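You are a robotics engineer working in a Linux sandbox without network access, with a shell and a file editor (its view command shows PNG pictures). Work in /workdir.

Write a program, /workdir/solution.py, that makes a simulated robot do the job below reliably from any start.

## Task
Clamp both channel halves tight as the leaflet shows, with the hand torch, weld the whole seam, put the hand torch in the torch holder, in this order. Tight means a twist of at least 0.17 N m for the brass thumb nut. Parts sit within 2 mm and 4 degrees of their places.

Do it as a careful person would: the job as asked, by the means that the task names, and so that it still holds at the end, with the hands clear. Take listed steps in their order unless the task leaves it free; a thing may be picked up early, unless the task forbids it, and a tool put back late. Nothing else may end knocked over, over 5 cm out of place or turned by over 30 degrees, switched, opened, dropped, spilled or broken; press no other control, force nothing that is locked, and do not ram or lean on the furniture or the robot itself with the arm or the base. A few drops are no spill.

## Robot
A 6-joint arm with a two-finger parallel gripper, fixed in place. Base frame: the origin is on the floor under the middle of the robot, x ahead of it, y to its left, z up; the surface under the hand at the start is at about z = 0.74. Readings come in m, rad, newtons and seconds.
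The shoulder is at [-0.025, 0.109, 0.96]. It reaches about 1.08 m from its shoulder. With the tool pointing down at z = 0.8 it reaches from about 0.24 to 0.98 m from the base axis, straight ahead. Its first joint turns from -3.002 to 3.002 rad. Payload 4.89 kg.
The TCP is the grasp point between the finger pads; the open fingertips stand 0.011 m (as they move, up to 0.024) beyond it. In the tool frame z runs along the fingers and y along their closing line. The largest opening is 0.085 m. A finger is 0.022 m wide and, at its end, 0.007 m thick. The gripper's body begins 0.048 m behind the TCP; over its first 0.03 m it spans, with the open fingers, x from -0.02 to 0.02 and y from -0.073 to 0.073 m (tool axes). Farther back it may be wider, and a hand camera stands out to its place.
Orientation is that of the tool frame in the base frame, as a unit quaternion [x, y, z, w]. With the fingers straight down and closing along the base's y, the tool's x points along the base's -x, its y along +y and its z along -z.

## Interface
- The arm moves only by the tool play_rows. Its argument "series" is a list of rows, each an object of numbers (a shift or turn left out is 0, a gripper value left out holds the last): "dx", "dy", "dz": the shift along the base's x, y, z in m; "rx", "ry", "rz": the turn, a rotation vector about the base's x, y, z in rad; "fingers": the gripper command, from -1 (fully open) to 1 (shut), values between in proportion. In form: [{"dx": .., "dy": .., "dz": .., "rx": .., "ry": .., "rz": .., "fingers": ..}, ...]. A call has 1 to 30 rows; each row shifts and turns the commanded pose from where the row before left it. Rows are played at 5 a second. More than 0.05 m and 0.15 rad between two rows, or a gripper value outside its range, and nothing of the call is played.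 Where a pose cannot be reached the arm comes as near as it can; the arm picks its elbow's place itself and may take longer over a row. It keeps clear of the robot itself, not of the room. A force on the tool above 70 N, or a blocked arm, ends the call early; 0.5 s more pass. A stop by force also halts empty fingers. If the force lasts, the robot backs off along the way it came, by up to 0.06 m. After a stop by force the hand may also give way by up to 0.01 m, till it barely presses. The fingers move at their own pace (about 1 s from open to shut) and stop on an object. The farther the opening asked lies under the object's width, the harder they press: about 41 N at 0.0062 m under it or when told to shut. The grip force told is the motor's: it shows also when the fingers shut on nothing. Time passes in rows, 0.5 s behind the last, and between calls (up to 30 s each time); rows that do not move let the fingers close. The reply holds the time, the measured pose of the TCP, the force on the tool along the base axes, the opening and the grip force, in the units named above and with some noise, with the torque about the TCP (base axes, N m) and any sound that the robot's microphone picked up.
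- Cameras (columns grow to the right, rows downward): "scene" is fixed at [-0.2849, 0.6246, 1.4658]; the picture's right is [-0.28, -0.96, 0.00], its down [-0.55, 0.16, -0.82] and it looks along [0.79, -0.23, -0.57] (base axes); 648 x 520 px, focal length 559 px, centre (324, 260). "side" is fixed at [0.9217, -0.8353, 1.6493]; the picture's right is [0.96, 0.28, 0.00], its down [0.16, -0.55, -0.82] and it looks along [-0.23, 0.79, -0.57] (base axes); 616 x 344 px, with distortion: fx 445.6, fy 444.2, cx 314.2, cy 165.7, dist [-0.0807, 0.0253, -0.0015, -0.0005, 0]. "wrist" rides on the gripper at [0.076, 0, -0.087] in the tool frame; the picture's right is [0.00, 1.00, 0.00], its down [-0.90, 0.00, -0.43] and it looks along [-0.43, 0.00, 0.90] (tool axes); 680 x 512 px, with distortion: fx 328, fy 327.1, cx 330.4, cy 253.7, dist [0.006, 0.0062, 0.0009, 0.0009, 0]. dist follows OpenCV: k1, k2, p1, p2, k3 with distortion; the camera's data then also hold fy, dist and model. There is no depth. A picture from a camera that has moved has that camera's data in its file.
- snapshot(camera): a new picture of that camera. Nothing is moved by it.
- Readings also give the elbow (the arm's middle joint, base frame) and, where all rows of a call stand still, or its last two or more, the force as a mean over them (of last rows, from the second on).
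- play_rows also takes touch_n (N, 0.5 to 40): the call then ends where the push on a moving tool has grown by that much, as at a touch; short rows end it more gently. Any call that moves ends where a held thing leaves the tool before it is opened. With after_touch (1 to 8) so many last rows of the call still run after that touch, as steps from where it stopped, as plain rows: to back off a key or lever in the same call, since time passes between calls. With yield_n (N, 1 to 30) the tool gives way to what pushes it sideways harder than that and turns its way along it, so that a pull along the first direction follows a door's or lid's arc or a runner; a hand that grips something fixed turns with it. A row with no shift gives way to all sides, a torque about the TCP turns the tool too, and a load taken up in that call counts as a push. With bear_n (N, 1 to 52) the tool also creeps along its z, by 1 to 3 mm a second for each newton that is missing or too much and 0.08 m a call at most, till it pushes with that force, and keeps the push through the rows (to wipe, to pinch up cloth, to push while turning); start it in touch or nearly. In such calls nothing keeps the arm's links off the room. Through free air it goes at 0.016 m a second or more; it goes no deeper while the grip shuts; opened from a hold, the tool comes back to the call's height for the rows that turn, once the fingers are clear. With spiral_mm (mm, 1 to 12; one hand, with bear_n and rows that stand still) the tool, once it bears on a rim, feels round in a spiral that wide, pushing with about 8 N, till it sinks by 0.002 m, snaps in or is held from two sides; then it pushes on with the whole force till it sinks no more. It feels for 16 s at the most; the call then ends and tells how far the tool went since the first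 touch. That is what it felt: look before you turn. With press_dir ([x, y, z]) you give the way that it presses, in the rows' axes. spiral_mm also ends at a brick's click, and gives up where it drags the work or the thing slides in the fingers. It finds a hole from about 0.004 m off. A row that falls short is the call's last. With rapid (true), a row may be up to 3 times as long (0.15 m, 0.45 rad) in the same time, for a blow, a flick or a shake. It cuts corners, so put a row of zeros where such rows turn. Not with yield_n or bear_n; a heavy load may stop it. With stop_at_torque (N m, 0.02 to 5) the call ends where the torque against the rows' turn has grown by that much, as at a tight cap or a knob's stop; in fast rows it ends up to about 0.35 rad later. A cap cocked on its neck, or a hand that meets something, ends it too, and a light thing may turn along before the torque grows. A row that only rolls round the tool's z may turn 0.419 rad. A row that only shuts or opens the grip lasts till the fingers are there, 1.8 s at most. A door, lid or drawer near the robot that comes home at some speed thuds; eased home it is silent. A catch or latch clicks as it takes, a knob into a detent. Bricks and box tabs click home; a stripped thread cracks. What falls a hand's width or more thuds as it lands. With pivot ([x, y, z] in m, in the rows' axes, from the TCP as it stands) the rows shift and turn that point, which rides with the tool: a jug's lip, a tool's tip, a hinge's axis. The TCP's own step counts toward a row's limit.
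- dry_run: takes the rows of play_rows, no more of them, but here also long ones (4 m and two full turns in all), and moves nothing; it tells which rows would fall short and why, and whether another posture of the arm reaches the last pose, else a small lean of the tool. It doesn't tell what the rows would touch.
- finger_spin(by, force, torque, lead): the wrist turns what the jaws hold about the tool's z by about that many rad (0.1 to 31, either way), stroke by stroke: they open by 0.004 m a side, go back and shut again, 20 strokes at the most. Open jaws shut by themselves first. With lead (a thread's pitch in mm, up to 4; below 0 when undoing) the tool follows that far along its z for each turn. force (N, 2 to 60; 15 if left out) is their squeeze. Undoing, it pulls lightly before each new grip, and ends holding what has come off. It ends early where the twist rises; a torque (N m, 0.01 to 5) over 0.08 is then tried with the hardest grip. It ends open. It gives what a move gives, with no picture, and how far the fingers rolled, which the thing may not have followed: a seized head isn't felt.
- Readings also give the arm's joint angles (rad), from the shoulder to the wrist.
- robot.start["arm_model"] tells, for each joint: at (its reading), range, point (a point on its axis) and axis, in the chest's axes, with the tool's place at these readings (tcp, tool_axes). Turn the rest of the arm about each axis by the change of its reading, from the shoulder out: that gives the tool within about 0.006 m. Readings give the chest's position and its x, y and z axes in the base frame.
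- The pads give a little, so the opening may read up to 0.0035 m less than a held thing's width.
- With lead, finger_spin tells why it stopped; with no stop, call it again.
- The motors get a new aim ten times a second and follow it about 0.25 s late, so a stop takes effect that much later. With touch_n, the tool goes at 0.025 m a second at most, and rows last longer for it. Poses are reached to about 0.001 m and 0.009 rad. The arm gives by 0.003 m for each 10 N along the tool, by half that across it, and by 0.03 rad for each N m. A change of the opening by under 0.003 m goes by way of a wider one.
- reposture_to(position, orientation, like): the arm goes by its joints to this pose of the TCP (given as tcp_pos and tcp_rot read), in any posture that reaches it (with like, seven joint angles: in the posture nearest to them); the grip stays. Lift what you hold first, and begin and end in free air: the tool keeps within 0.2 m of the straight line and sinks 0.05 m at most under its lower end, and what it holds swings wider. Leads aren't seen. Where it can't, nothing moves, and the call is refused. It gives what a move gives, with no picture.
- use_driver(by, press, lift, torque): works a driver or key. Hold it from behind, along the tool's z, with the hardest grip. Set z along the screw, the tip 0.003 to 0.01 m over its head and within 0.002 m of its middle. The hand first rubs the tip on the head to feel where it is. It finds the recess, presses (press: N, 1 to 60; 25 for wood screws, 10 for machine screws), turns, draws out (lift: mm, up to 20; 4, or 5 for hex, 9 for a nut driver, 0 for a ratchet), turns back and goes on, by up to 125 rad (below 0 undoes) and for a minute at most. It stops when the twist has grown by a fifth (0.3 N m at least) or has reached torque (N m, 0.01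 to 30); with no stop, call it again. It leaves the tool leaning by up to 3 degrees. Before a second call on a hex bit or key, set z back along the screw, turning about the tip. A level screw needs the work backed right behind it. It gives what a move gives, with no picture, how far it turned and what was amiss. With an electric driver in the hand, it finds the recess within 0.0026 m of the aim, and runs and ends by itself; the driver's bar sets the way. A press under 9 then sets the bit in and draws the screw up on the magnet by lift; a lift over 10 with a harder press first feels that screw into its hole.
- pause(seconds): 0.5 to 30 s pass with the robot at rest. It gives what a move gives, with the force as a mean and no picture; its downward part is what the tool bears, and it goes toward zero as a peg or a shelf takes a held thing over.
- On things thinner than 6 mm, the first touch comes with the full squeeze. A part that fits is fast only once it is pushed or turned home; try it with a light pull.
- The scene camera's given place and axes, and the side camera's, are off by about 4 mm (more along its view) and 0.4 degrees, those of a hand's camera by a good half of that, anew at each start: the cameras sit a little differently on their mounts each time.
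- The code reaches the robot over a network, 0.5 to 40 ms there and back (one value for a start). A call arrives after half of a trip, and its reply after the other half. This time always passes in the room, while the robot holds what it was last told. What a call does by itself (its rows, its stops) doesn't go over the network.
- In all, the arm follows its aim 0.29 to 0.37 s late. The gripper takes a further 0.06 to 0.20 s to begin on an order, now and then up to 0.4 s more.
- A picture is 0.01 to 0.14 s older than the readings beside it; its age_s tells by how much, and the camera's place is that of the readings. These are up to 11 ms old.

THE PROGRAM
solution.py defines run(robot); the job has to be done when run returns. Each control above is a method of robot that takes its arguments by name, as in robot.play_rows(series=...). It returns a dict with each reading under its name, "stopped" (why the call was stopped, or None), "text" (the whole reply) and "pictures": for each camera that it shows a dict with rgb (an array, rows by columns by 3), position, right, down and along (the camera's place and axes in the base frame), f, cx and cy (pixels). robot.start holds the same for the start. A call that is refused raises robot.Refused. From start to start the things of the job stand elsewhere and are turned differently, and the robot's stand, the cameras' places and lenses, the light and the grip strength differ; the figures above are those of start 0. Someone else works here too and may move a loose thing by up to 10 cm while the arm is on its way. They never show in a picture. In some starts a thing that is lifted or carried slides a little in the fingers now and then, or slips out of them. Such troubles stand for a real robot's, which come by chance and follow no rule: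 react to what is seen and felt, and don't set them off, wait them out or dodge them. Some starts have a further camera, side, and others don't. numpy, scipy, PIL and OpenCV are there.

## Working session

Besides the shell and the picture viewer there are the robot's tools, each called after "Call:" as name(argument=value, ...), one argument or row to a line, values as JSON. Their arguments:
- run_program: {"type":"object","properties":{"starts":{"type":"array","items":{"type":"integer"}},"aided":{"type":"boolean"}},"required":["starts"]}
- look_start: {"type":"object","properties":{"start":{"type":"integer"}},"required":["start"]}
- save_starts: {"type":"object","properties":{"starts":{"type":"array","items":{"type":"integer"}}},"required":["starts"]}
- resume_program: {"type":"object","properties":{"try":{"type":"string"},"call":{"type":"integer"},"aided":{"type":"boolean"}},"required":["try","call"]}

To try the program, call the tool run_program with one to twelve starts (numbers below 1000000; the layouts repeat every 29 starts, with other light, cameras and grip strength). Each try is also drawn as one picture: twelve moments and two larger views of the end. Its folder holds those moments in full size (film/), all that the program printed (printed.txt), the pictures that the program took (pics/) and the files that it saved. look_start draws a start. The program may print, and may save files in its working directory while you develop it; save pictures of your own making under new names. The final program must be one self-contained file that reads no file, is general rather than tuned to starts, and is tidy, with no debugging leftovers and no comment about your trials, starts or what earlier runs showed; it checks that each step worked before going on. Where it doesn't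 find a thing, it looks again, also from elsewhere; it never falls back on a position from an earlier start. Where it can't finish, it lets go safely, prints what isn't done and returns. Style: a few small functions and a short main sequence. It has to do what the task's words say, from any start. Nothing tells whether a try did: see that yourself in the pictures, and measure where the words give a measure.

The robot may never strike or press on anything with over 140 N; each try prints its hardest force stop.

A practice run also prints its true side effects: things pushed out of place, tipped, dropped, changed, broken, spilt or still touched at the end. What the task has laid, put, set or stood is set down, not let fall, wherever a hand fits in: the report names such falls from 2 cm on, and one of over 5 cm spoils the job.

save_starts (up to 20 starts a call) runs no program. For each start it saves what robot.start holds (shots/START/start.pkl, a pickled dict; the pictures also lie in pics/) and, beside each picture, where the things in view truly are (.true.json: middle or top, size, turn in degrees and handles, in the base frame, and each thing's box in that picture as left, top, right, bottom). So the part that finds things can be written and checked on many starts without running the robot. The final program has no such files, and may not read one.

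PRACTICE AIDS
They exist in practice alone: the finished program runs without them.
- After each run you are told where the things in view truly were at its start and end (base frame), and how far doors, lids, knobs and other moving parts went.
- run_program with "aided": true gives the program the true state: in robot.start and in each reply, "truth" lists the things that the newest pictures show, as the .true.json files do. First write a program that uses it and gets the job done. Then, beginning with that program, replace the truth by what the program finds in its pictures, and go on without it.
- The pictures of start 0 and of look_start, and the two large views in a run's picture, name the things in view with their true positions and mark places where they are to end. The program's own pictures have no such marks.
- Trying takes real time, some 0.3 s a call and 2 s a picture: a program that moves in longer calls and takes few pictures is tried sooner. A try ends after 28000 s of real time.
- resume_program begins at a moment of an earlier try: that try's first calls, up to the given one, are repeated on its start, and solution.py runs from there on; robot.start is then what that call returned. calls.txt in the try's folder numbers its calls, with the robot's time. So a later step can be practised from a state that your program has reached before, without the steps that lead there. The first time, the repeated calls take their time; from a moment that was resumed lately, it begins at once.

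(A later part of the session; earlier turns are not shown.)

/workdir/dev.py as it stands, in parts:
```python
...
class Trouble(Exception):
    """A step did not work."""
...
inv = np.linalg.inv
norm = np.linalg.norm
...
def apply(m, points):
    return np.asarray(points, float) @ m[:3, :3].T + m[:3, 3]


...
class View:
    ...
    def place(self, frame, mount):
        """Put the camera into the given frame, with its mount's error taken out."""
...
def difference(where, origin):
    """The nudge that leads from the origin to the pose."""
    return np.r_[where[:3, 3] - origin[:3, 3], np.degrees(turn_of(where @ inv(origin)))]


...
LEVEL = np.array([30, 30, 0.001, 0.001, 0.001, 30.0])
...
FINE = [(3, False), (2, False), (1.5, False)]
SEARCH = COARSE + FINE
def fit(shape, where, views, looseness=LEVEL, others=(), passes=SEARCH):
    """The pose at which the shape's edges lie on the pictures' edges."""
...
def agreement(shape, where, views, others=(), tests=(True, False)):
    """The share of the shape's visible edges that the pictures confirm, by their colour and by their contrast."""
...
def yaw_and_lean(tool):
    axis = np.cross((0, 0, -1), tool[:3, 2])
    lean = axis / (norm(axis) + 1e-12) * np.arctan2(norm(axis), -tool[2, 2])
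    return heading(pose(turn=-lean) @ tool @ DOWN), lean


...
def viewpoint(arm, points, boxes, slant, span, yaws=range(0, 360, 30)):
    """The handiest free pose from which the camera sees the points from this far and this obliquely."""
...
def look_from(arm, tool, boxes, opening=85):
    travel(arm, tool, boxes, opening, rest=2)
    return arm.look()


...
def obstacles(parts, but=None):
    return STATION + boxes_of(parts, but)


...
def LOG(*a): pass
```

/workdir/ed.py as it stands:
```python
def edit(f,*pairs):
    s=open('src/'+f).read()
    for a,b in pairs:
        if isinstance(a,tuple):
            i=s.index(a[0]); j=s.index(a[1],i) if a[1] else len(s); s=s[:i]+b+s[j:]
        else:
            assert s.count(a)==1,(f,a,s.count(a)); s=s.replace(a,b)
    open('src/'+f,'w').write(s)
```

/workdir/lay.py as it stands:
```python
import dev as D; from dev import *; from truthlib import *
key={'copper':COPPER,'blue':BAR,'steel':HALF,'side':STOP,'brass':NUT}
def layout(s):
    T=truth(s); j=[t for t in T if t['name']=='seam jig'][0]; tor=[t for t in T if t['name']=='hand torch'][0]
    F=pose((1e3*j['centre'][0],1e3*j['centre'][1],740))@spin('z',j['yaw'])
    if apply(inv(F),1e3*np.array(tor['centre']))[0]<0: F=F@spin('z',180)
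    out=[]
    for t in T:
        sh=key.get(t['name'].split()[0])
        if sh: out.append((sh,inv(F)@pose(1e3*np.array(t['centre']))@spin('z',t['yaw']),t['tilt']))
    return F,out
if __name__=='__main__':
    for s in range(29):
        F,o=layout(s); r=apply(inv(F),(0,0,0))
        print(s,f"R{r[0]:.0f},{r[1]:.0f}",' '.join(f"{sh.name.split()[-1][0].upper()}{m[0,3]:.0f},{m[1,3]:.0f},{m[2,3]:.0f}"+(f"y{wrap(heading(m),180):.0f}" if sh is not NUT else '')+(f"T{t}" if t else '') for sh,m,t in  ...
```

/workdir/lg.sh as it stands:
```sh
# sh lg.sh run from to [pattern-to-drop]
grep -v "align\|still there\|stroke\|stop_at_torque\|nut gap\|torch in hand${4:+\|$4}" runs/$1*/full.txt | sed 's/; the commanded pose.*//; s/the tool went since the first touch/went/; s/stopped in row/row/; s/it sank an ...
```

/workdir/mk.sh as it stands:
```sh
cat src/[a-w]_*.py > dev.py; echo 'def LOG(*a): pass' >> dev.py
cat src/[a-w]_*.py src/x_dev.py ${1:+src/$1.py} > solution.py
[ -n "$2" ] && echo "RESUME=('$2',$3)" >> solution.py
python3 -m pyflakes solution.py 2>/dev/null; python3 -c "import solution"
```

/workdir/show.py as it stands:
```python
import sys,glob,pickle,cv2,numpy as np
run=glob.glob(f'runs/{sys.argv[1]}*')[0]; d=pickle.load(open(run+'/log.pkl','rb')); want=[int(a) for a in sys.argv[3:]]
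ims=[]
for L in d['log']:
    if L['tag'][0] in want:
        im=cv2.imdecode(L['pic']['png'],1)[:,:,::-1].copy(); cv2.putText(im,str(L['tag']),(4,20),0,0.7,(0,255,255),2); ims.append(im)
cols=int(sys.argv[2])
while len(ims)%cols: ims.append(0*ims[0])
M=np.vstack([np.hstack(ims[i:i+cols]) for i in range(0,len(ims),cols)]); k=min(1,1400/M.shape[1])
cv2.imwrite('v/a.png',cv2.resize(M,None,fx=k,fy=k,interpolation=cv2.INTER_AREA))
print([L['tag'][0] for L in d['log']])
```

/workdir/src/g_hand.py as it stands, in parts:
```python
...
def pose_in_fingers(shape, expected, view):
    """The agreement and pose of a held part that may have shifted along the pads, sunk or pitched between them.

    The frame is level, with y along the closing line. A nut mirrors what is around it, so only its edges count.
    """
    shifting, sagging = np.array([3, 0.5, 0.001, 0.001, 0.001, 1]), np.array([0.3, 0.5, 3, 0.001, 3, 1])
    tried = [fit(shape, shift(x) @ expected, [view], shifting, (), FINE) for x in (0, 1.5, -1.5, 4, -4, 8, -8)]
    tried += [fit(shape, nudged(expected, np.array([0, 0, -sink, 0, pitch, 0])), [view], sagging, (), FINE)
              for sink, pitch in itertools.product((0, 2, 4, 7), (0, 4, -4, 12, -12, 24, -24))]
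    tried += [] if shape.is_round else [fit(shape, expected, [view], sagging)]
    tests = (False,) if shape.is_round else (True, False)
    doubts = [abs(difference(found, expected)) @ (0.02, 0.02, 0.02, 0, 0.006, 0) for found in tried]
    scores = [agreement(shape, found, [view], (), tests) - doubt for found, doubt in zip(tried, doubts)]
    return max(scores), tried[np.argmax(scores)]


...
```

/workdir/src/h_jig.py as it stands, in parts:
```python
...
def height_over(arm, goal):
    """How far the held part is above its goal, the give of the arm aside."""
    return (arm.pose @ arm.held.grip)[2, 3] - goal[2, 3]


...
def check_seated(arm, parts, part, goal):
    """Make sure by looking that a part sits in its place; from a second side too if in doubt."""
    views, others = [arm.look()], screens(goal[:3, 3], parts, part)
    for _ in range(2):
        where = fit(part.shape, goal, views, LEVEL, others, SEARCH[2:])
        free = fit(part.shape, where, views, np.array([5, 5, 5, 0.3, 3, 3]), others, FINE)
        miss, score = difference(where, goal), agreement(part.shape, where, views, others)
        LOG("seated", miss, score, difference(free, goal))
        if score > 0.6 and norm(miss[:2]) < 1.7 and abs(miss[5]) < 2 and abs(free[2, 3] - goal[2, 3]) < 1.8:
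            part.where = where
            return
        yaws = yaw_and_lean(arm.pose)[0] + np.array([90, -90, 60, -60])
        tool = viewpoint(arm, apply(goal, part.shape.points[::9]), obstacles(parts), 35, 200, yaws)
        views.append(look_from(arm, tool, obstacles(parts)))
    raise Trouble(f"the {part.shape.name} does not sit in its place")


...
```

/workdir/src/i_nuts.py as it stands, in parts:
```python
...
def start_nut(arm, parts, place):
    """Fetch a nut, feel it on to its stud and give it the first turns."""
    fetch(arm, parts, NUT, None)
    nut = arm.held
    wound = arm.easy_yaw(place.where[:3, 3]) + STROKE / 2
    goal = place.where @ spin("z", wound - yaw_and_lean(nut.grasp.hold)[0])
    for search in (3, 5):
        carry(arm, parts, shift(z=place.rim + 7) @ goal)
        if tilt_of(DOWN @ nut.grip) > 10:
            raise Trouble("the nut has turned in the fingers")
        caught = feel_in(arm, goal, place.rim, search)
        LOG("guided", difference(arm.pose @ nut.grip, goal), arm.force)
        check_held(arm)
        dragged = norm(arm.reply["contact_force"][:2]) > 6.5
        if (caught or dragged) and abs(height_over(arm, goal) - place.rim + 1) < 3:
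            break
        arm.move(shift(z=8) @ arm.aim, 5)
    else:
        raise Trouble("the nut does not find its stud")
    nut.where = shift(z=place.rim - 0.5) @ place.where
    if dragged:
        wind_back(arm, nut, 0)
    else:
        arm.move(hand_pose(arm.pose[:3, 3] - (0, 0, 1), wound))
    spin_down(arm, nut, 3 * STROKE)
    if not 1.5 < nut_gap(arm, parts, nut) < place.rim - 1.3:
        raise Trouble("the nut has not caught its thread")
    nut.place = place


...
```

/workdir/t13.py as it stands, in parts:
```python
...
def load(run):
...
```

Call:
run_program(
  starts=[70,76,61,62,65,66],
  aided=true,
)

```text
start 70: the program crashed; ended at 524 s after 230 calls; force stops 0; side effects: none; picture: runs/030_start70/film.png
truly, at the start (base frame, m): copper backing bar middle [0.8, -0.25, 0.757], turned -90.0 degrees; side stop middle [0.892, -0.19, 0.751], turned 170.0 degrees; steel channel half middle [0.385, -0.157, 0.756], turned 97.0 degrees; blue hold-down bar middle [0.688, 0.036, 0.746], turned -85.0 degrees; side stop middle [0.494, -0.304, 0.751], turned -6.0 degrees; steel channel half middle [0.524, 0.044, 0.756], turned -119.0 degrees; blue hold-down bar middle [0.781, 0.03, 0.758], turned -90.0 degrees; brass thumb nut middle [0.566, -0.229, 0.749], turned 102.0 degrees; brass thumb nut middle [0.515, -0.212, 0.749], turned -115.0 degrees; brass thumb nut middle [0.653, -0.668, 0.749], turned 152.0 degrees; brass thumb nut middle [0.574, -0.549, 0.751], turned -171.0 degrees; hand torch middle [0.666, -0.595, 0.829], turned -90.0 degrees; seam jig middle [0.665, -0.25, 0.759], turned -90.0 degrees; torch holder top [0.645, -0.595, 0.747], turned -90.0 degrees
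truly, at the end (base frame, m): copper backing bar middle [0.665, -0.25, 0.75], turned -90.0 degrees; side stop middle [0.602, -0.25, 0.759], turned 90.0 degrees; steel channel half middle [0.693, -0.25, 0.771], turned -90.0 degrees; blue hold-down bar middle [0.69, -0.249, 0.764], turned -90.0 degrees; side stop middle [0.727, -0.25, 0.758], turned -90.0 degrees; steel channel half middle [0.637, -0.25, 0.771], turned 90.0 degrees; blue hold-down bar middle [0.64, -0.25, 0.764], turned 90.0 degrees; brass thumb nut middle [0.456, -0.37, 0.749], turned -155.0 degrees; brass thumb nut middle [0.689, -0.355, 0.78], turned 25.0 degrees; brass thumb nut middle [0.653, -0.668, 0.749], turned 152.0 degrees; brass thumb nut middle [0.574, -0.549, 0.751], turned -171.0 degrees; hand torch middle [0.666, -0.595, 0.829], turned -90.0 degrees; seam jig middle [0.665, -0.25, 0.759], turned -90.0 degrees; torch holder top [0.645, -0.595, 0.747], turned -90.0 degrees; hand torch cable middle [0.886, -0.466, 0.773]
[177] TROUBLE the nut does not find its stud
Traceback (most recent call last):
  File "solution.py", line 1821, in run
    checkpoint(arm, parts, left)  # DEV
    ~~~~~~~~~~^^^^^^^^^^^^^^^^^^
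  File "solution.py", line 1863, in checkpoint
    STATES[CALLS[0]]=dict(left=len(left),torch=(arm.held.grip,arm.held.offsets) if arm.held and arm.held.shape is TORCH else None,arm={k:v for k,v in arm.__dict__.items() if k not in('robot','reply','held')},parts=[(p.shape.name,dict({k:v for k,v in p.__dict__.items() if k not in('shape','views','grasp')},views=[],place=PLACES.index(p.place) if p.place else None,gi=GRASPS[p.shape].index(p.grasp) if getattr(p,'grasp',None) else None)) for p in parts],held=parts.index(arm.held) if arm.held in parts else None)
                                                                                                                                                                                                                                                                                                                                                                                ~~~~~~~~~~~~~~~~~~~~~^^^^^^^^^
ValueError: <<run_path>.Grasp object at 0x7fbb489ac9f0> is not in list

start 76: the program ran to its end; ended at 1234 s after 584 calls; force stops 0; side effects: none; picture: runs/030_start76/film.png
truly, at the start (base frame, m): copper backing bar middle [0.9, -0.1, 0.757], turned -90.0 degrees; side stop middle [0.645, -0.158, 0.751], turned 92.0 degrees; steel channel half middle [0.524, 0.12, 0.756], turned 71.0 degrees; blue hold-down bar middle [0.841, 0.244, 0.758], turned 90.0 degrees; side stop middle [0.81, -0.543, 0.751], turned 89.0 degrees; steel channel half middle [0.711, 0.214, 0.756], turned -124.0 degrees; blue hold-down bar middle [0.894, 0.232, 0.758], turned -90.0 degrees; brass thumb nut middle [0.813, -0.262, 0.749], turned 28.0 degrees; brass thumb nut middle [0.665, -0.397, 0.751], turned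 174.0 degrees; brass thumb nut middle [0.59, -0.247, 0.749], turned -123.0 degrees; brass thumb nut middle [0.604, -0.09, 0.749], turned -159.0 degrees; hand torch middle [0.766, -0.445, 0.829], turned -90.0 degrees; seam jig middle [0.765, -0.1, 0.759], turned -90.0 degrees; torch holder top [0.745, -0.445, 0.747], turned -90.0 degrees
truly, at the end (base frame, m): copper backing bar middle [0.765, -0.1, 0.75], turned -90.0 degrees; side stop middle [0.828, -0.1, 0.758], turned 90.0 degrees; steel channel half middle [0.737, -0.1, 0.771], turned 90.0 degrees; blue hold-down bar middle [0.789, -0.1, 0.764], turned -90.0 degrees; side stop middle [0.703, -0.1, 0.758], turned 90.0 degrees; steel channel half middle [0.793, -0.1, 0.771], turned -90.0 degrees; blue hold-down bar middle [0.741, -0.099, 0.764], turned 90.0 degrees; brass thumb nut middle [0.789, 0.005, 0.779], turned -145.0 degrees; brass thumb nut middle [0.741, 0.005, 0.779], turned -71.0 degrees; brass thumb nut middle [0.741, -0.205, 0.779], turned -5.0 degrees; brass thumb nut middle [0.789, -0.205, 0.779], turned 160.0 degrees; hand torch middle [0.766, -0.446, 0.829], turned -90.0 degrees; seam jig middle [0.765, -0.1, 0.759], turned -90.0 degrees; torch holder top [0.745, -0.445, 0.747], turned -90.0 degrees; hand torch cable middle [0.971, -0.334, 0.773]
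[175] TROUBLE the channel half does not go in
[254] TROUBLE stopped in row 9: the held thing left the tool; the commanded pose is now the measured one

start 61: the program ran to its end; ended at 962 s after 432 calls; force stops 0; side effects: none; picture: runs/030_start61/film.png
truly, at the start (base frame, m): copper backing bar middle [0.672, 0.46, 0.757], turned -45.0 degrees; side stop middle [0.556, 0.058, 0.751], turned -163.0 degrees; steel channel half middle [0.23, 0.415, 0.756], turned -40.0 degrees; blue hold-down bar middle [0.242, 0.599, 0.746], turned -62.0 degrees; side stop middle [0.755, 0.496, 0.751], turned -176.0 degrees; steel channel half middle [0.467, 0.151, 0.756], turned 138.0 degrees; blue hold-down bar middle [0.46, 0.644, 0.758], turned -45.0 degrees; brass thumb nut middle [0.737, 0.034, 0.749], turned -53.0 degrees; brass thumb nut middle [0.838, 0.047, 0.749], turned 97.0 degrees; brass thumb nut middle [0.639, 0.132, 0.749], turned 141.0 degrees; brass thumb nut middle [0.787, 0.248, 0.761], turned -70.0 degrees; hand torch middle [0.821, 0.121, 0.829], turned -45.0 degrees; seam jig middle [0.576, 0.364, 0.759], turned -45.0 degrees; torch holder top [0.806, 0.106, 0.747], turned -45.0 degrees
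truly, at the end (base frame, m): copper backing bar middle [0.576, 0.364, 0.75], turned -45.0 degrees; side stop middle [0.532, 0.32, 0.758], turned 135.0 degrees; steel channel half middle [0.556, 0.345, 0.771], turned 135.0 degrees; blue hold-down bar middle [0.559, 0.348, 0.764], turned 135.0 degrees; side stop middle [0.62, 0.408, 0.758], turned 135.0 degrees; steel channel half middle [0.596, 0.384, 0.771], turned -45.0 degrees; blue hold-down bar middle [0.592, 0.381, 0.764], turned 135.0 degrees; brass thumb nut middle [0.634, 0.273, 0.779], turned 64.0 degrees; brass thumb nut middle [0.485, 0.421, 0.779], turned -109.0 degrees; brass thumb nut middle [0.668, 0.307, 0.779], turned -141.0 degrees; brass thumb nut middle [0.519, 0.455, 0.779], turned 58.0 degrees; hand torch middle [0.821, 0.121, 0.829], turned -45.0 degrees; seam jig middle [0.576, 0.364, 0.759], turned -45.0 degrees; torch holder top [0.806, 0.106, 0.747], turned -45.0 degrees; hand torch cable middle [0.887, 0.344, 0.773]

start 62: the program ran to its end; ended at 944 s after 427 calls; force stops 0; side effects: none; picture: runs/030_start62/film.png
truly, at the start (base frame, m): copper backing bar middle [0.85, -0.2, 0.757], turned -90.0 degrees; side stop middle [0.596, -0.385, 0.751], turned -80.0 degrees; steel channel half middle [0.492, -0.095, 0.756], turned -172.0 degrees; blue hold-down bar middle [0.779, 0.08, 0.758], turned -90.0 degrees; side stop middle [0.917, -0.244, 0.751], turned 146.0 degrees; steel channel half middle [0.635, 0.122, 0.756], turned -79.0 degrees; blue hold-down bar middle [0.831, 0.08, 0.758], turned -90.0 degrees; brass thumb nut middle [0.56, -0.236, 0.749], turned 75.0 degrees; brass thumb nut middle [0.586, -0.567, 0.749], turned -51.0 degrees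; brass thumb nut middle [0.585, -0.491, 0.749], turned -103.0 degrees; brass thumb nut middle [0.567, -0.294, 0.749], turned -108.0 degrees; hand torch middle [0.716, -0.545, 0.829], turned -90.0 degrees; seam jig middle [0.715, -0.2, 0.759], turned -90.0 degrees; torch holder top [0.695, -0.545, 0.747], turned -90.0 degrees
truly, at the end (base frame, m): copper backing bar middle [0.715, -0.2, 0.75], turned -90.0 degrees; side stop middle [0.653, -0.2, 0.759], turned -90.0 degrees; steel channel half middle [0.743, -0.2, 0.771], turned -90.0 degrees; blue hold-down bar middle [0.738, -0.201, 0.764], turned 90.0 degrees; side stop middle [0.777, -0.2, 0.758], turned 90.0 degrees; steel channel half middle [0.687, -0.2, 0.771], turned 90.0 degrees; blue hold-down bar middle [0.691, -0.2, 0.764], turned 90.0 degrees; brass thumb nut middle [0.739, -0.305, 0.779], turned -163.0 degrees; brass thumb nut middle [0.691, -0.095, 0.779], turned 61.0 degrees; brass thumb nut middle [0.691, -0.305, 0.779], turned -21.0 degrees; brass thumb nut middle [0.739, -0.095, 0.779], turned -82.0 degrees; hand torch middle [0.714, -0.544, 0.829], turned -89.0 degrees; seam jig middle [0.715, -0.2, 0.759], turned -90.0 degrees; torch holder top [0.695, -0.545, 0.747], turned -90.0 degrees; hand torch cable middle [0.922, -0.431, 0.773]

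start 65: the program ran to its end; ended at 974 s after 444 calls; force stops 0; side effects: none; picture: runs/030_start65/film.png
truly, at the start (base frame, m): copper backing bar middle [0.672, 0.53, 0.757], turned -45.0 degrees; side stop middle [0.493, 0.259, 0.751], turned 4.0 degrees; steel channel half middle [0.378, 0.469, 0.756], turned -47.0 degrees; blue hold-down bar middle [0.424, 0.678, 0.758], turned -45.0 degrees; side stop middle [0.711, 0.618, 0.751], turned -148.0 degrees; steel channel half middle [0.354, 0.633, 0.756], turned -32.0 degrees; blue hold-down bar middle [0.46, 0.715, 0.758], turned -45.0 degrees; brass thumb nut middle [0.853, 0.136, 0.749], turned -79.0 degrees; brass thumb nut middle [0.756, 0.308, 0.761], turned 138.0 degrees; brass thumb nut middle [0.604, 0.154, 0.749], turned -142.0 degrees; brass thumb nut middle [0.595, 0.239, 0.749], turned 75.0 degrees; hand torch middle [0.821, 0.191, 0.829], turned -45.0 degrees; seam jig middle [0.576, 0.435, 0.759], turned -45.0 degrees; torch holder top [0.806, 0.177, 0.747], turned -45.0 degrees
truly, at the end (base frame, m): copper backing bar middle [0.576, 0.435, 0.75], turned -45.0 degrees; side stop middle [0.621, 0.479, 0.758], turned -45.0 degrees; steel channel half middle [0.596, 0.454, 0.771], turned -45.0 degrees; blue hold-down bar middle [0.592, 0.452, 0.764], turned 135.0 degrees; side stop middle [0.532, 0.391, 0.759], turned 135.0 degrees; steel channel half middle [0.557, 0.415, 0.771], turned 135.0 degrees; blue hold-down bar middle [0.559, 0.417, 0.764], turned 135.0 degrees; brass thumb nut middle [0.485, 0.492, 0.779], turned 51.0 degrees; brass thumb nut middle [0.519, 0.526, 0.779], turned -148.0 degrees; brass thumb nut middle [0.634, 0.344, 0.779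], turned -15.0 degrees; brass thumb nut middle [0.668, 0.377, 0.779], turned -170.0 degrees; hand torch middle [0.821, 0.192, 0.829], turned -45.0 degrees; seam jig middle [0.576, 0.435, 0.759], turned -45.0 degrees; torch holder top [0.806, 0.177, 0.747], turned -45.0 degrees; hand torch cable middle [0.887, 0.417, 0.773]
[115] TROUBLE the channel half does not sit in its place

start 66: the program ran to its end; ended at 1208 s after 516 calls; force stops 0; side effects: none; picture: runs/030_start66/film.png
truly, at the start (base frame, m): copper backing bar middle [0.95, 0.0, 0.757], turned -90.0 degrees; side stop middle [0.8, -0.153, 0.751], turned -9.0 degrees; steel channel half middle [0.683, 0.256, 0.756], turned 87.0 degrees; blue hold-down bar middle [0.832, 0.315, 0.746], turned -92.0 degrees; side stop middle [0.93, -0.225, 0.755], turned -90.0 degrees; steel channel half middle [0.573, -0.112, 0.756], turned 93.0 degrees; blue hold-down bar middle [0.931, 0.28, 0.758], turned -90.0 degrees; brass thumb nut middle [1.039, -0.04, 0.749], turned 47.0 degrees; brass thumb nut middle [0.742, -0.24, 0.761], turned 176.0 degrees; brass thumb nut middle [0.889, -0.215, 0.761], turned 29.0 degrees; brass thumb nut middle [0.797, -0.223, 0.761], turned -154.0 degrees; hand torch middle [0.816, -0.345, 0.829], turned -90.0 degrees; seam jig middle [0.815, 0.0, 0.759], turned -90.0 degrees; torch holder top [0.795, -0.345, 0.747], turned -90.0 degrees
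truly, at the end (base frame, m): copper backing bar middle [0.815, 0.0, 0.75], turned 90.0 degrees; side stop middle [0.877, 0.0, 0.758], turned -90.0 degrees; steel channel half middle [0.787, 0.0, 0.771], turned 90.0 degrees; blue hold-down bar middle [0.79, -0.001, 0.764], turned 90.0 degrees; side stop middle [0.752, 0.0, 0.759], turned -90.0 degrees; steel channel half middle [0.843, 0.0, 0.771], turned -90.0 degrees; blue hold-down bar middle [0.839, 0.001, 0.764], turned 90.0 degrees; brass thumb nut middle [0.839, -0.105, 0.779], turned 136.0 degrees; brass thumb nut middle [0.791, 0.105, 0.779], turned -82.0 degrees; brass thumb nut middle [0.791, -0.105, 0.779], turned 142.0 degrees; brass thumb nut middle [0.839, 0.105, 0.779], turned -29.0 degrees; hand torch middle [0.818, -0.345, 0.829], turned -90.0 degrees; seam jig middle [0.815, 0.0, 0.759], turned -90.0 degrees; torch holder top [0.795, -0.345, 0.747], turned -90.0 degrees; hand torch cable middle [1.022, -0.234, 0.773]
[77] TROUBLE stopped in row 28: the held thing left the tool; the commanded pose is now the measured one
[157] TROUBLE stopped in row 12: the held thing left the tool; the commanded pose is now the measured one
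[246] TROUBLE the thumb nut is not in the fingers
```

```bash
cd /workdir && sed -i "s/if getattr(p,'grasp',None) else None/if p.grasp in GRASPS[p.shape] else None/" src/x_dev.py; sh lg.sh 030_start70 158 182; echo ...; sh lg.sh 030_start76 108 200; echo ...; sh lg.sh 030_start65 90 140
```

```text
[163] at grasp [-0.23 0.21 -0.38 0.21 -0.25 -0.25] [ 0.2 -0.4 -0.3]
[164] gripped 21.60 [-0.09 -0.25 0.14]
[165] lifted 21.60 [-0.5 0.1 0.3] 45.20
[167] in hand [-0.17 0.3 0.5 -0. 2.13 0. ] 0.76
[169] > {'bear_n': 10, 'spiral_mm': 3} t 370.00 F [-4.1, 4.1, 9.5] M [0.14, 0.02, 0.0] w 0.02 | went: [0.0001, -0.0003, -0.0014]
[169] guided [ 0.13 -0.24 6.78 -0.8 0.8 -3.22] [0.51 0.05 6.43]
[172] in hand [-0.28 -0.26 0.46 -0. 2.96 0. ] 0.63
[176] > {'bear_n': 10, 'spiral_mm': 5} t 394.90 F [-5.5, 3.4, 12.6] M [0.18, 0.0, 0.01] w 0.02 | went: [0.0004, -0.0003, -0.0014]
[176] guided [ 0.24 0.04 6. -1.04 0.83 0. ] [0.66 0.05 6.87]
[177] TROUBLE the nut does not find its stud
[180] in hand [-0.52 0.18 1.22 -0. 4.11 0. ] 0.69
[181] > {'touch_n': 4} t 404.00 F [-0.3, -0.5, 0.6] M [0.04, 0.01, 0.01] w 0.02 | row 8: touch
[181] set down [ 0.7 0.72 0.92 0.46 -1.94 0.06] [ 0.5 -0.3 0.6]
...
[113] > {'touch_n': 3} t 237.80 F [0.3, -0.3, -2.7] M [-0.09, -0.08, -0.02] w 0.00 | row 5: touch
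[114] > {'touch_n': 6} t 239.80 F [0.1, -0.5, -3.1] M [0.0, -0.05, 0.01] w 0.00 | row 8: touch
[114] laid [-0.28 -0.26 2.54 0.06 0.16 0. ]
[120] > {'touch_n': 6} t 248.90 F [-0.4, 0.4, -2.6] M [0.02, -0.02, 0.01] w 0.00 | row 7: touch
[120] laid [ 1.33 0.79 2.71 -0.5 -0.73 0. ]
[126] > {'touch_n': 3} t 257.80 F [-1.1, -0.6, -3.2] M [-0.04, 0.02, 0.03] w 0.00 | row 5: touch
[127] > {'touch_n': 6} t 259.70 F [-1.4, -0.5, -3.6] M [0.08, -0.03, 0.04] w 0.00 | row 7: touch
[127] laid [-0.4 0.83 1.76 -0.18 -0.24 0. ]
[127] guided [-0.4 0.83 1.76 -0.18 -0.24 0. ] [ 0.5 -1.39 -3.6 ]
[130] seated [-0.3 0.15 -0. 0. 0. 0.07] 0.85 [ 0.07 -0.26 -3.02 -0.51 0.72 -0.22]
[132] seated [ 0.04 0.48 0. 0. 0. -0.15] 0.76 [-0.01 0.26 0.56 0.83 -0.09 -0.08]
[132] == checkpoint seat a channel half cpu 55.56 wall 372.86 sim 266.10
[138] at grasp [-0.69 0.6 2.57 0.1 -0.26 -0.08] [ 0.7 -0.7 0.2]
[139] gripped 2.60 [-0.14 -0.09 -0.07]
[140] lifted 2.60 [ 0.9 0.21 -2.7 ] 31.70
[142] in hand [ 0.26 -0.23 -0. -0. -0. -0.64] 0.37
[146] > {'touch_n': 3} t 288.70 F [-2.0, 0.0, 2.8] M [0.32, -0.01, 0.06] w 0.00 | row 3: touch
[147] > {'touch_n': 6} t 290.00 F [-0.1, 0.3, -1.9] M [0.02, -0.04, -0.02] w 0.00 | row 4: touch
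[147] laid [-0.31 1.56 6.56 -0.04 -0.04 0.06]
[150] > {'touch_n': 5} t 294.20 F [0.1, 1.9, -3.1] M [0.0, 0.02, 0.03] w 0.00 | row 5: touch
[150] laid [ 0.81 1.91 10.72 -0.12 0.04 0.14]
[155] > {'touch_n': 5} t 301.00 F [0.0, 0.7, -3.1] M [-0.01, 0.02, -0.01] w 0.00 | row 5: touch
[155] laid [-0.99 3.26 6.85 0.37 -0.28 0.06]
[156] guided [ 0.05 2.5 22.62 0.29 -0.36 0.06] [-0.7 0.5 -2.7]
[159] in hand [ 0.57 -0.61 -0. -0. -0. -0.94] 0.41
[164] > {'touch_n': 3} t 312.90 F [1.3, 0.8, 0.7] M [-0.3, -0.02, -0.06] w 0.00 | row 3: touch
[165] > {'touch_n': 6} t 314.00 F [0.5, 0.4, -3.0] M [0.0, 0.0, -0.06] w 0.00 | row 3: touch
[165] laid [-1.81 0.33 6.73 -0.12 -0.11 -0.07]
[169] > {'touch_n': 5} t 319.40 F [-0.1, 0.4, -2.9] M [0.0, 0.04, -0.01] w 0.00 | row 5: touch
[169] laid [ 2.44 3.04 11.02 0.28 -0.03 -0.07]
[173] > {'touch_n': 5} t 325.00 F [-0.4, 0.9, -2.5] M [0.05, 0.02, 0.0] w 0.00 | row 5: touch
[173] laid [-1.56 2.77 6.77 -0.04 -0.03 -0.07]
[174] guided [-1.12 2.81 21.13 -0.12 -0.11 -0.07] [-0.4 -0.2 -3.8]
[175] TROUBLE the channel half does not go in
[178] in hand [ -1.39 0.1 -17.73 -0.01 0.16 0.61] 0.51
[179] set down [-0.01 0.34 -5.98 0.23 -0.01 0.04] [-0.2 -0.7 -2.9]
[184] inspect channel half [-120.8 -211.97 16. ] 0.00 0.95
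[197] at grasp [ 0.5 -0.71 0.92 -0.1 0.31 -0.02] [-0. 0.4 0.2]
[198] gripped 2.80 [-0.01 0.15 -0.07]
[199] lifted 2.80 [-0.4 -1.1 -2.7] 31.50
...
[90] > {'touch_n': 6} t 189.40 F [-1.0, -0.4, -2.1] M [-0.04, -0.14, -0.02] w 0.00 | row 9: touch
[90] laid [ 0.32 0.71 -0.17 0.02 0.26 0.01]
[90] guided [ 0.32 0.71 -0.17 0.02 0.26 0.01] [-0.42 -0.99 -2.1 ]
[93] seated [ 0.24 0.64 -0. 0. 0. 0.08] 0.82 [ 0.42 0.07 -2.49 -0.61 1.94 -0.43]
[95] seated [0.5 0.67 0. 0. 0. 0.06] 0.73 [ 0.34 0.57 0.21 0.62 -0.23 -0.16]
[95] == checkpoint seat a channel half cpu 52.46 wall 304.90 sim 195.60
[99] at grasp [ 0.47 -0.41 0.5 -0.15 0.15 -0.19] [-0.14 -0.42 -0.7 ]
[100] gripped 2.80 [-0.1 0.27 0.04]
[101] lifted 2.80 [-0.14 0.56 -3.2 ] 25.60
[104] in hand [ 0.1 -0.2 -0. -0. 0. -0.14] 0.67
[108] > {'touch_n': 6} t 221.10 F [0.3, -0.6, -1.6] M [-0.14, -0.07, -0.04] w 0.00 | row 9: touch
[108] laid [ 0.42 -0.69 0.44 0.03 -0.04 -0.06]
[108] guided [ 0.42 -0.69 0.44 0.03 -0.04 -0.06] [ 0.64 -0.21 -1.6 ]
[111] seated [ 0.35 -0.3 0. 0. -0. 0.04] 0.72 [ 0.47 -0.09 1.83 0.79 0.34 0.09]
[113] seated [ 0.35 -0.61 0. -0. 0. -0. ] 0.53 [ 0.41 -0.5 0.6 -0.53 0.11 0.01]
[115] TROUBLE the channel half does not sit in its place
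[125] inspect channel half [ 0.65 -27.96 31. ] 0.00 0.68
[127] inspect channel half [ 0.64 -27.66 31. ] 0.00 0.62
[131] at grasp [ 0.02 -0.31 -1.07 0.02 0.1 0.11] [-0.71 0. -0.5 ]
[132] gripped 2.80 [0.09 0.75 0.14]
[133] lifted 2.80 [ 0. -1.13 -3.2 ] 25.50
[135] in hand [-0.1 -0.11 0. 0. 0. 0.16] 0.67
[140] > {'touch_n': 6} t 278.70 F [0.8, 0.6, -3.0] M [-0.02, -0.04, 0.04] w 0.00 | row 9: touch
[140] laid [ 0.34 -0.62 0.28 0.41 -0.08 -0.21]
[140] guided [ 0.34 -0.62 0.28 0.41 -0.08 -0.21] [ 0.15 0.99 -3. ]
```

```bash
cd /workdir && sh lg.sh 030_start76 95 114; python3 show.py 030_start76 3 134 142 159 178 200 202 2>&1 | tail -3; cat > /tmp/tr.py <<'EOF'
from t13 import *
import sys
V=load(sys.argv[1])
for c in map(int,sys.argv[3:]):
    if c not in V: print(c,'no',[k for k in V if abs(k-c)<6]); continue
    v=V[c]
    for t in v.truth or []:
        if sys.argv[2] in t['name']:
            p=apply(inv(v.frame),1000*np.array(t.get('middle',t.get('top'))))
            print(c,t['name'],p,{k:x for k,x in t.items() if k in('size','turn','turned')},'in tool',apply(inv(v.tool),p))
EOF
PYTHONPATH=. python3 /tmp/tr.py 030_start76 half 107 108 109 134 142 159 178
```

```text
[96] seated [ 0.53 -0.21 0. 0. 0. 0.6 ] 0.93 [ 0.83 -0.24 -0.98 0. 0.12 0.6 ]
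[96] == checkpoint seat a channel half cpu 53.12 wall 311.70 sim 209.60
[103] at grasp [-1.08 0.04 -0.18 -0.25 0.34 -0.22] [-0.1 0.6 0.4]
[104] gripped 2.80 [-0.04 -0.17 0.33]
[105] lifted 2.80 [-0.6 0.4 -3.7] 31.40
[107] in hand [ 0.64 -0.01 0.21 -0. 0.09 -0.36] 0.79
[113] > {'touch_n': 3} t 237.80 F [0.3, -0.3, -2.7] M [-0.09, -0.08, -0.02] w 0.00 | row 5: touch
[114] > {'touch_n': 6} t 239.80 F [0.1, -0.5, -3.1] M [0.0, -0.05, 0.01] w 0.00 | row 8: touch
[114] laid [-0.28 -0.26 2.54 0.06 0.16 0. ]
[3, 5, 7, 9, 11, 13, 15, 17, 19, 21, 23, 25, 27, 29, 31, 40, 46, 48, 55, 62, 64, 73, 77, 79, 81, 89, 96, 98, 107, 130, 132, 134, 142, 159, 178, 182, 184, 186, 188, 190, 192, 201, 208, 210, 217, 222, 224, 226, 235, 243, 245, 247, 258, 260, 262, 264, 266, 268, 275, 279, 282, 284, 286, 293, 297, 299, 301, 309, 323, 339, 341, 343, 350, 366, 382, 388, 396, 404, 406, 408, 415, 430, 446, 449, 451, 453, 460, 464, 466, 468, 470, 478, 482, 484, 486, 488, 495, 510, 526, 532, 540, 548, 550, 555, 557, 560, 562, 569, 571, 574, 583]Traceback (most recent call last):
  File "/tmp/tr.py", line 1, in <module>
    from t13 import *
  File "/workdir/t13.py", line 1, in <module>
    from dev import *
  File "/workdir/dev.py", line 11, in <module>
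    import cv2
ModuleNotFoundError: No module named 'cv2'
```

View /workdir/v/a.png

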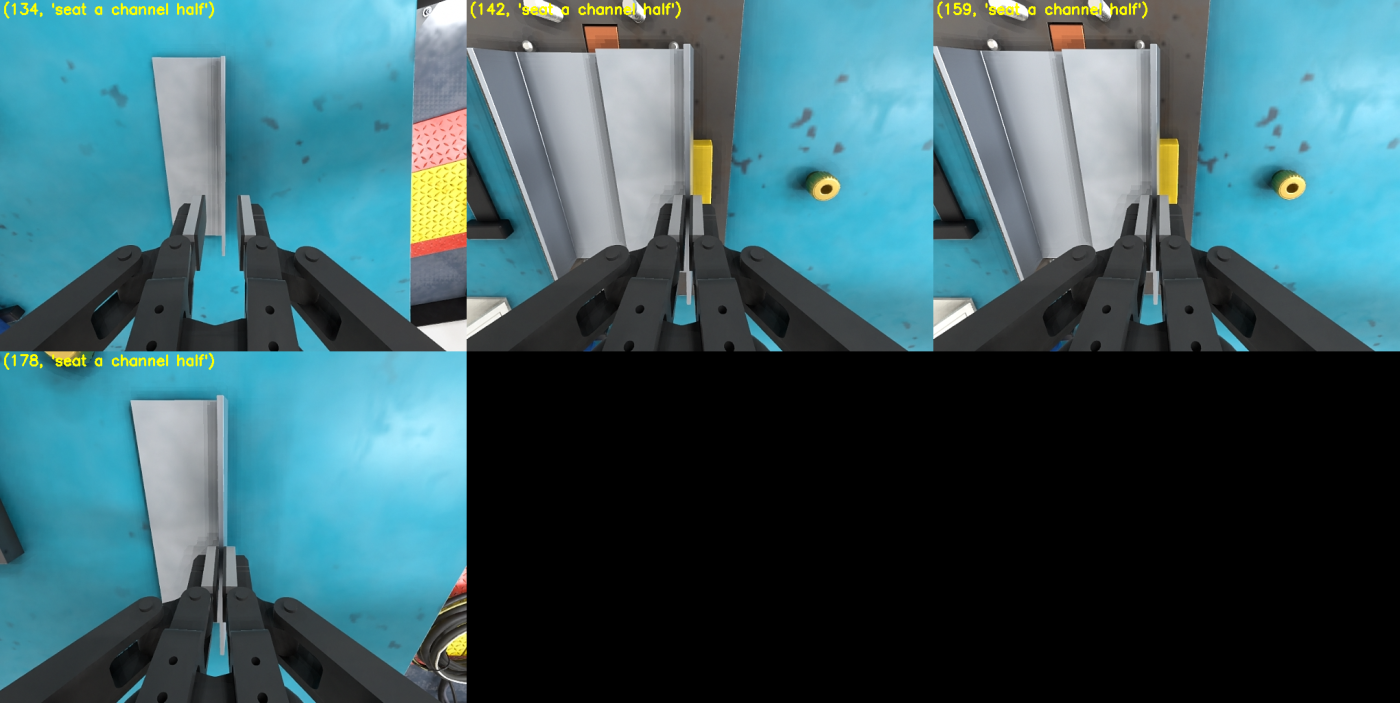

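```bash
cd /workdir && cp /tmp/tr.py tr.py && python3 tr.py 030_start76 half 98 107 130 134 142 159 178 182 201
```

```text
Traceback (most recent call last):
  File "/workdir/tr.py", line 9, in <module>
    p=apply(inv(v.frame),1000*np.array(t.get('middle',t.get('top'))))
                         ~~~~^~~~~~~~~~~~~~~~~~~~~~~~~~~~~~~~~~~~~~~
TypeError: unsupported operand type(s) for *: 'int' and 'NoneType'
```

```bash
cd /workdir && python3 -c "
from t13 import *
V=load('030_start76'); print([t for t in V[142].truth if 'half' in t['name']])"
```

```text
[{'name': 'steel channel half', 'centre': [0.737, -0.102, 0.786], 'size': [0.17, 0.055, 0.032], 'yaw': 90.0, 'tilt': 3, 'foot_top_z': [0.769, 0.804]}, {'name': 'steel channel half', 'centre': [0.793, -0.1, 0.771], 'size': [0.17, 0.055, 0.032], 'yaw': -90.0, 'tilt': 0, 'foot_top_z': [0.755, 0.787]}]
```

```bash
cd /workdir && sed -i "s/t.get('middle',t.get('top'))/t['centre']/; s/('size','turn','turned')/('yaw','tilt','foot_top_z')/" tr.py && python3 tr.py 030_start76 half 98 107 130 134 142 159 178 182 201 | cut -c1-170
```

```text
98 steel channel half [-219.374 -241.492   15.249] {'yaw': 71.0, 'tilt': 0, 'foot_top_z': [0.74, 0.772]} in tool [181.46  126.717  88.398]
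98 steel channel half [-313.828  -54.721   15.436] {'yaw': -124.0, 'tilt': 0, 'foot_top_z': [0.74, 0.772]} in tool [-0.487 23.277 87.947]
107 steel channel half [-219.374 -241.492   15.249] {'yaw': 71.0, 'tilt': 0, 'foot_top_z': [0.74, 0.772]} in tool [-216.448  293.494   65.6  ]
107 steel channel half [-1.028 25.    51.584] {'yaw': -90.0, 'tilt': 0, 'foot_top_z': [0.775, 0.808]} in tool [ 0.562 26.271 26.723]
130 steel channel half [-219.374 -241.492   15.249] {'yaw': 71.0, 'tilt': 0, 'foot_top_z': [0.74, 0.772]} in tool [-218.204  296.404  105.457]
130 steel channel half [-0.031 28.025 30.587] {'yaw': -90.0, 'tilt': 0, 'foot_top_z': [0.755, 0.787]} in tool [ 1.752 27.448 89.073]
134 steel channel half [-219.374 -241.492   15.249] {'yaw': 71.0, 'tilt': 0, 'foot_top_z': [0.74, 0.772]} in tool [ -1.296 -25.894  86.087]
134 steel channel half [-0.031 28.025 30.587] {'yaw': -90.0, 'tilt': 0, 'foot_top_z': [0.755, 0.787]} in tool [ 120.769 -351.183   69.565]
142 steel channel half [  2.102 -27.986  45.526] {'yaw': 90.0, 'tilt': 3, 'foot_top_z': [0.769, 0.804]} in tool [  1.457 -25.102  37.904]
142 steel channel half [-0.031 28.025 30.587] {'yaw': -90.0, 'tilt': 0, 'foot_top_z': [0.755, 0.787]} in tool [ -0.664 -81.099  52.898]
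159 steel channel half [  1.102 -27.988  45.526] {'yaw': 90.0, 'tilt': 3, 'foot_top_z': [0.768, 0.804]} in tool [  1.321 -25.319  37.861]
159 steel channel half [-0.031 28.025 30.587] {'yaw': -90.0, 'tilt': 0, 'foot_top_z': [0.755, 0.787]} in tool [  0.121 -81.399  52.541]
178 steel channel half [-119.445 -212.252   18.3  ] {'yaw': 91.0, 'tilt': 4, 'foot_top_z': [0.741, 0.778]} in tool [  0.98  -24.801  39.03 ]
178 steel channel half [-0.031 28.025 30.587] {'yaw': -90.0, 'tilt': 0, 'foot_top_z': [0.755, 0.787]} in tool [ 123.688 -263.393   26.353]
182 steel channel half [-120.444 -212.252   15.3  ] {'yaw': 91.0, 'tilt': 0, 'foot_top_z': [0.74, 0.772]} in tool [ -0.478 -23.012 102.367]
182 steel channel half [-0.031 28.025 30.587] {'yaw': -90.0, 'tilt': 0, 'foot_top_z': [0.755, 0.787]} in tool [ 120.819 -262.882   87.703]
201 steel channel half [  1.099 -26.995  51.527] {'yaw': 90.0, 'tilt': 0, 'foot_top_z': [0.775, 0.808]} in tool [ -0.552 -25.639  28.366]
201 steel channel half [-0.031 28.025 30.587] {'yaw': -90.0, 'tilt': 0, 'foot_top_z': [0.755, 0.787]} in tool [ -1.619 -80.665  49.293]
```

```bash
cd /workdir && cat > /tmp/e.py <<'EOF'
from ed import edit
edit('h_jig.py',
(('    for _ in range(2):\n        where = fit(part.shape, goal','    raise Trouble(f"the {part.shape.name} does not sit'),'''    for again in (False, True, True):
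        if again:
            yaws = yaw_and_lean(arm.pose)[0] + np.array([90, -90, 60, -60])
            tool = viewpoint(arm, apply(goal, part.shape.points[::9]), obstacles(parts), 35, 200, yaws)
            views.append(look_from(arm, tool, obstacles(parts)))
        where = fit(part.shape, goal, views, LEVEL, others, SEARCH[2:])
        free = fit(part.shape, where, views, np.array([5, 5, 5, 0.3, 3, 3]), others, FINE)
        miss, score = difference(where, goal), agreement(part.shape, where, views, others)
        LOG("seated", miss, score, difference(free, goal))
        if (score > 0.6 - 0.1 * again and norm(miss[:2]) < 1.7 and abs(miss[5]) < 2
                and abs(free[2, 3] - goal[2, 3]) < 1.8):
            part.where = where
            return
'''),('from a second side too','from other sides too'))
edit('i_nuts.py',
('''        dragged = norm(arm.reply["contact_force"][:2]) > 6.5
        if (caught or dragged) and abs(height_over(arm, goal) - place.rim + 1) < 3:
''','''        strained, miss = norm(arm.reply["contact_force"][:2]) > 6.5, difference(arm.pose @ nut.grip, goal)
        if (caught or strained or norm(miss[:2]) < 1.2) and abs(miss[2] - place.rim + 1) < 3:
'''),('    if dragged:','    if strained:'))
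edit('g_hand.py',('(0, 2, 4, 7), (0, 4','(0, 2, 4, 7, 10), (0, 4'))
EOF
PYTHONPATH=. python3 /tmp/e.py && sh mk.sh
```

```text
(no output)
```

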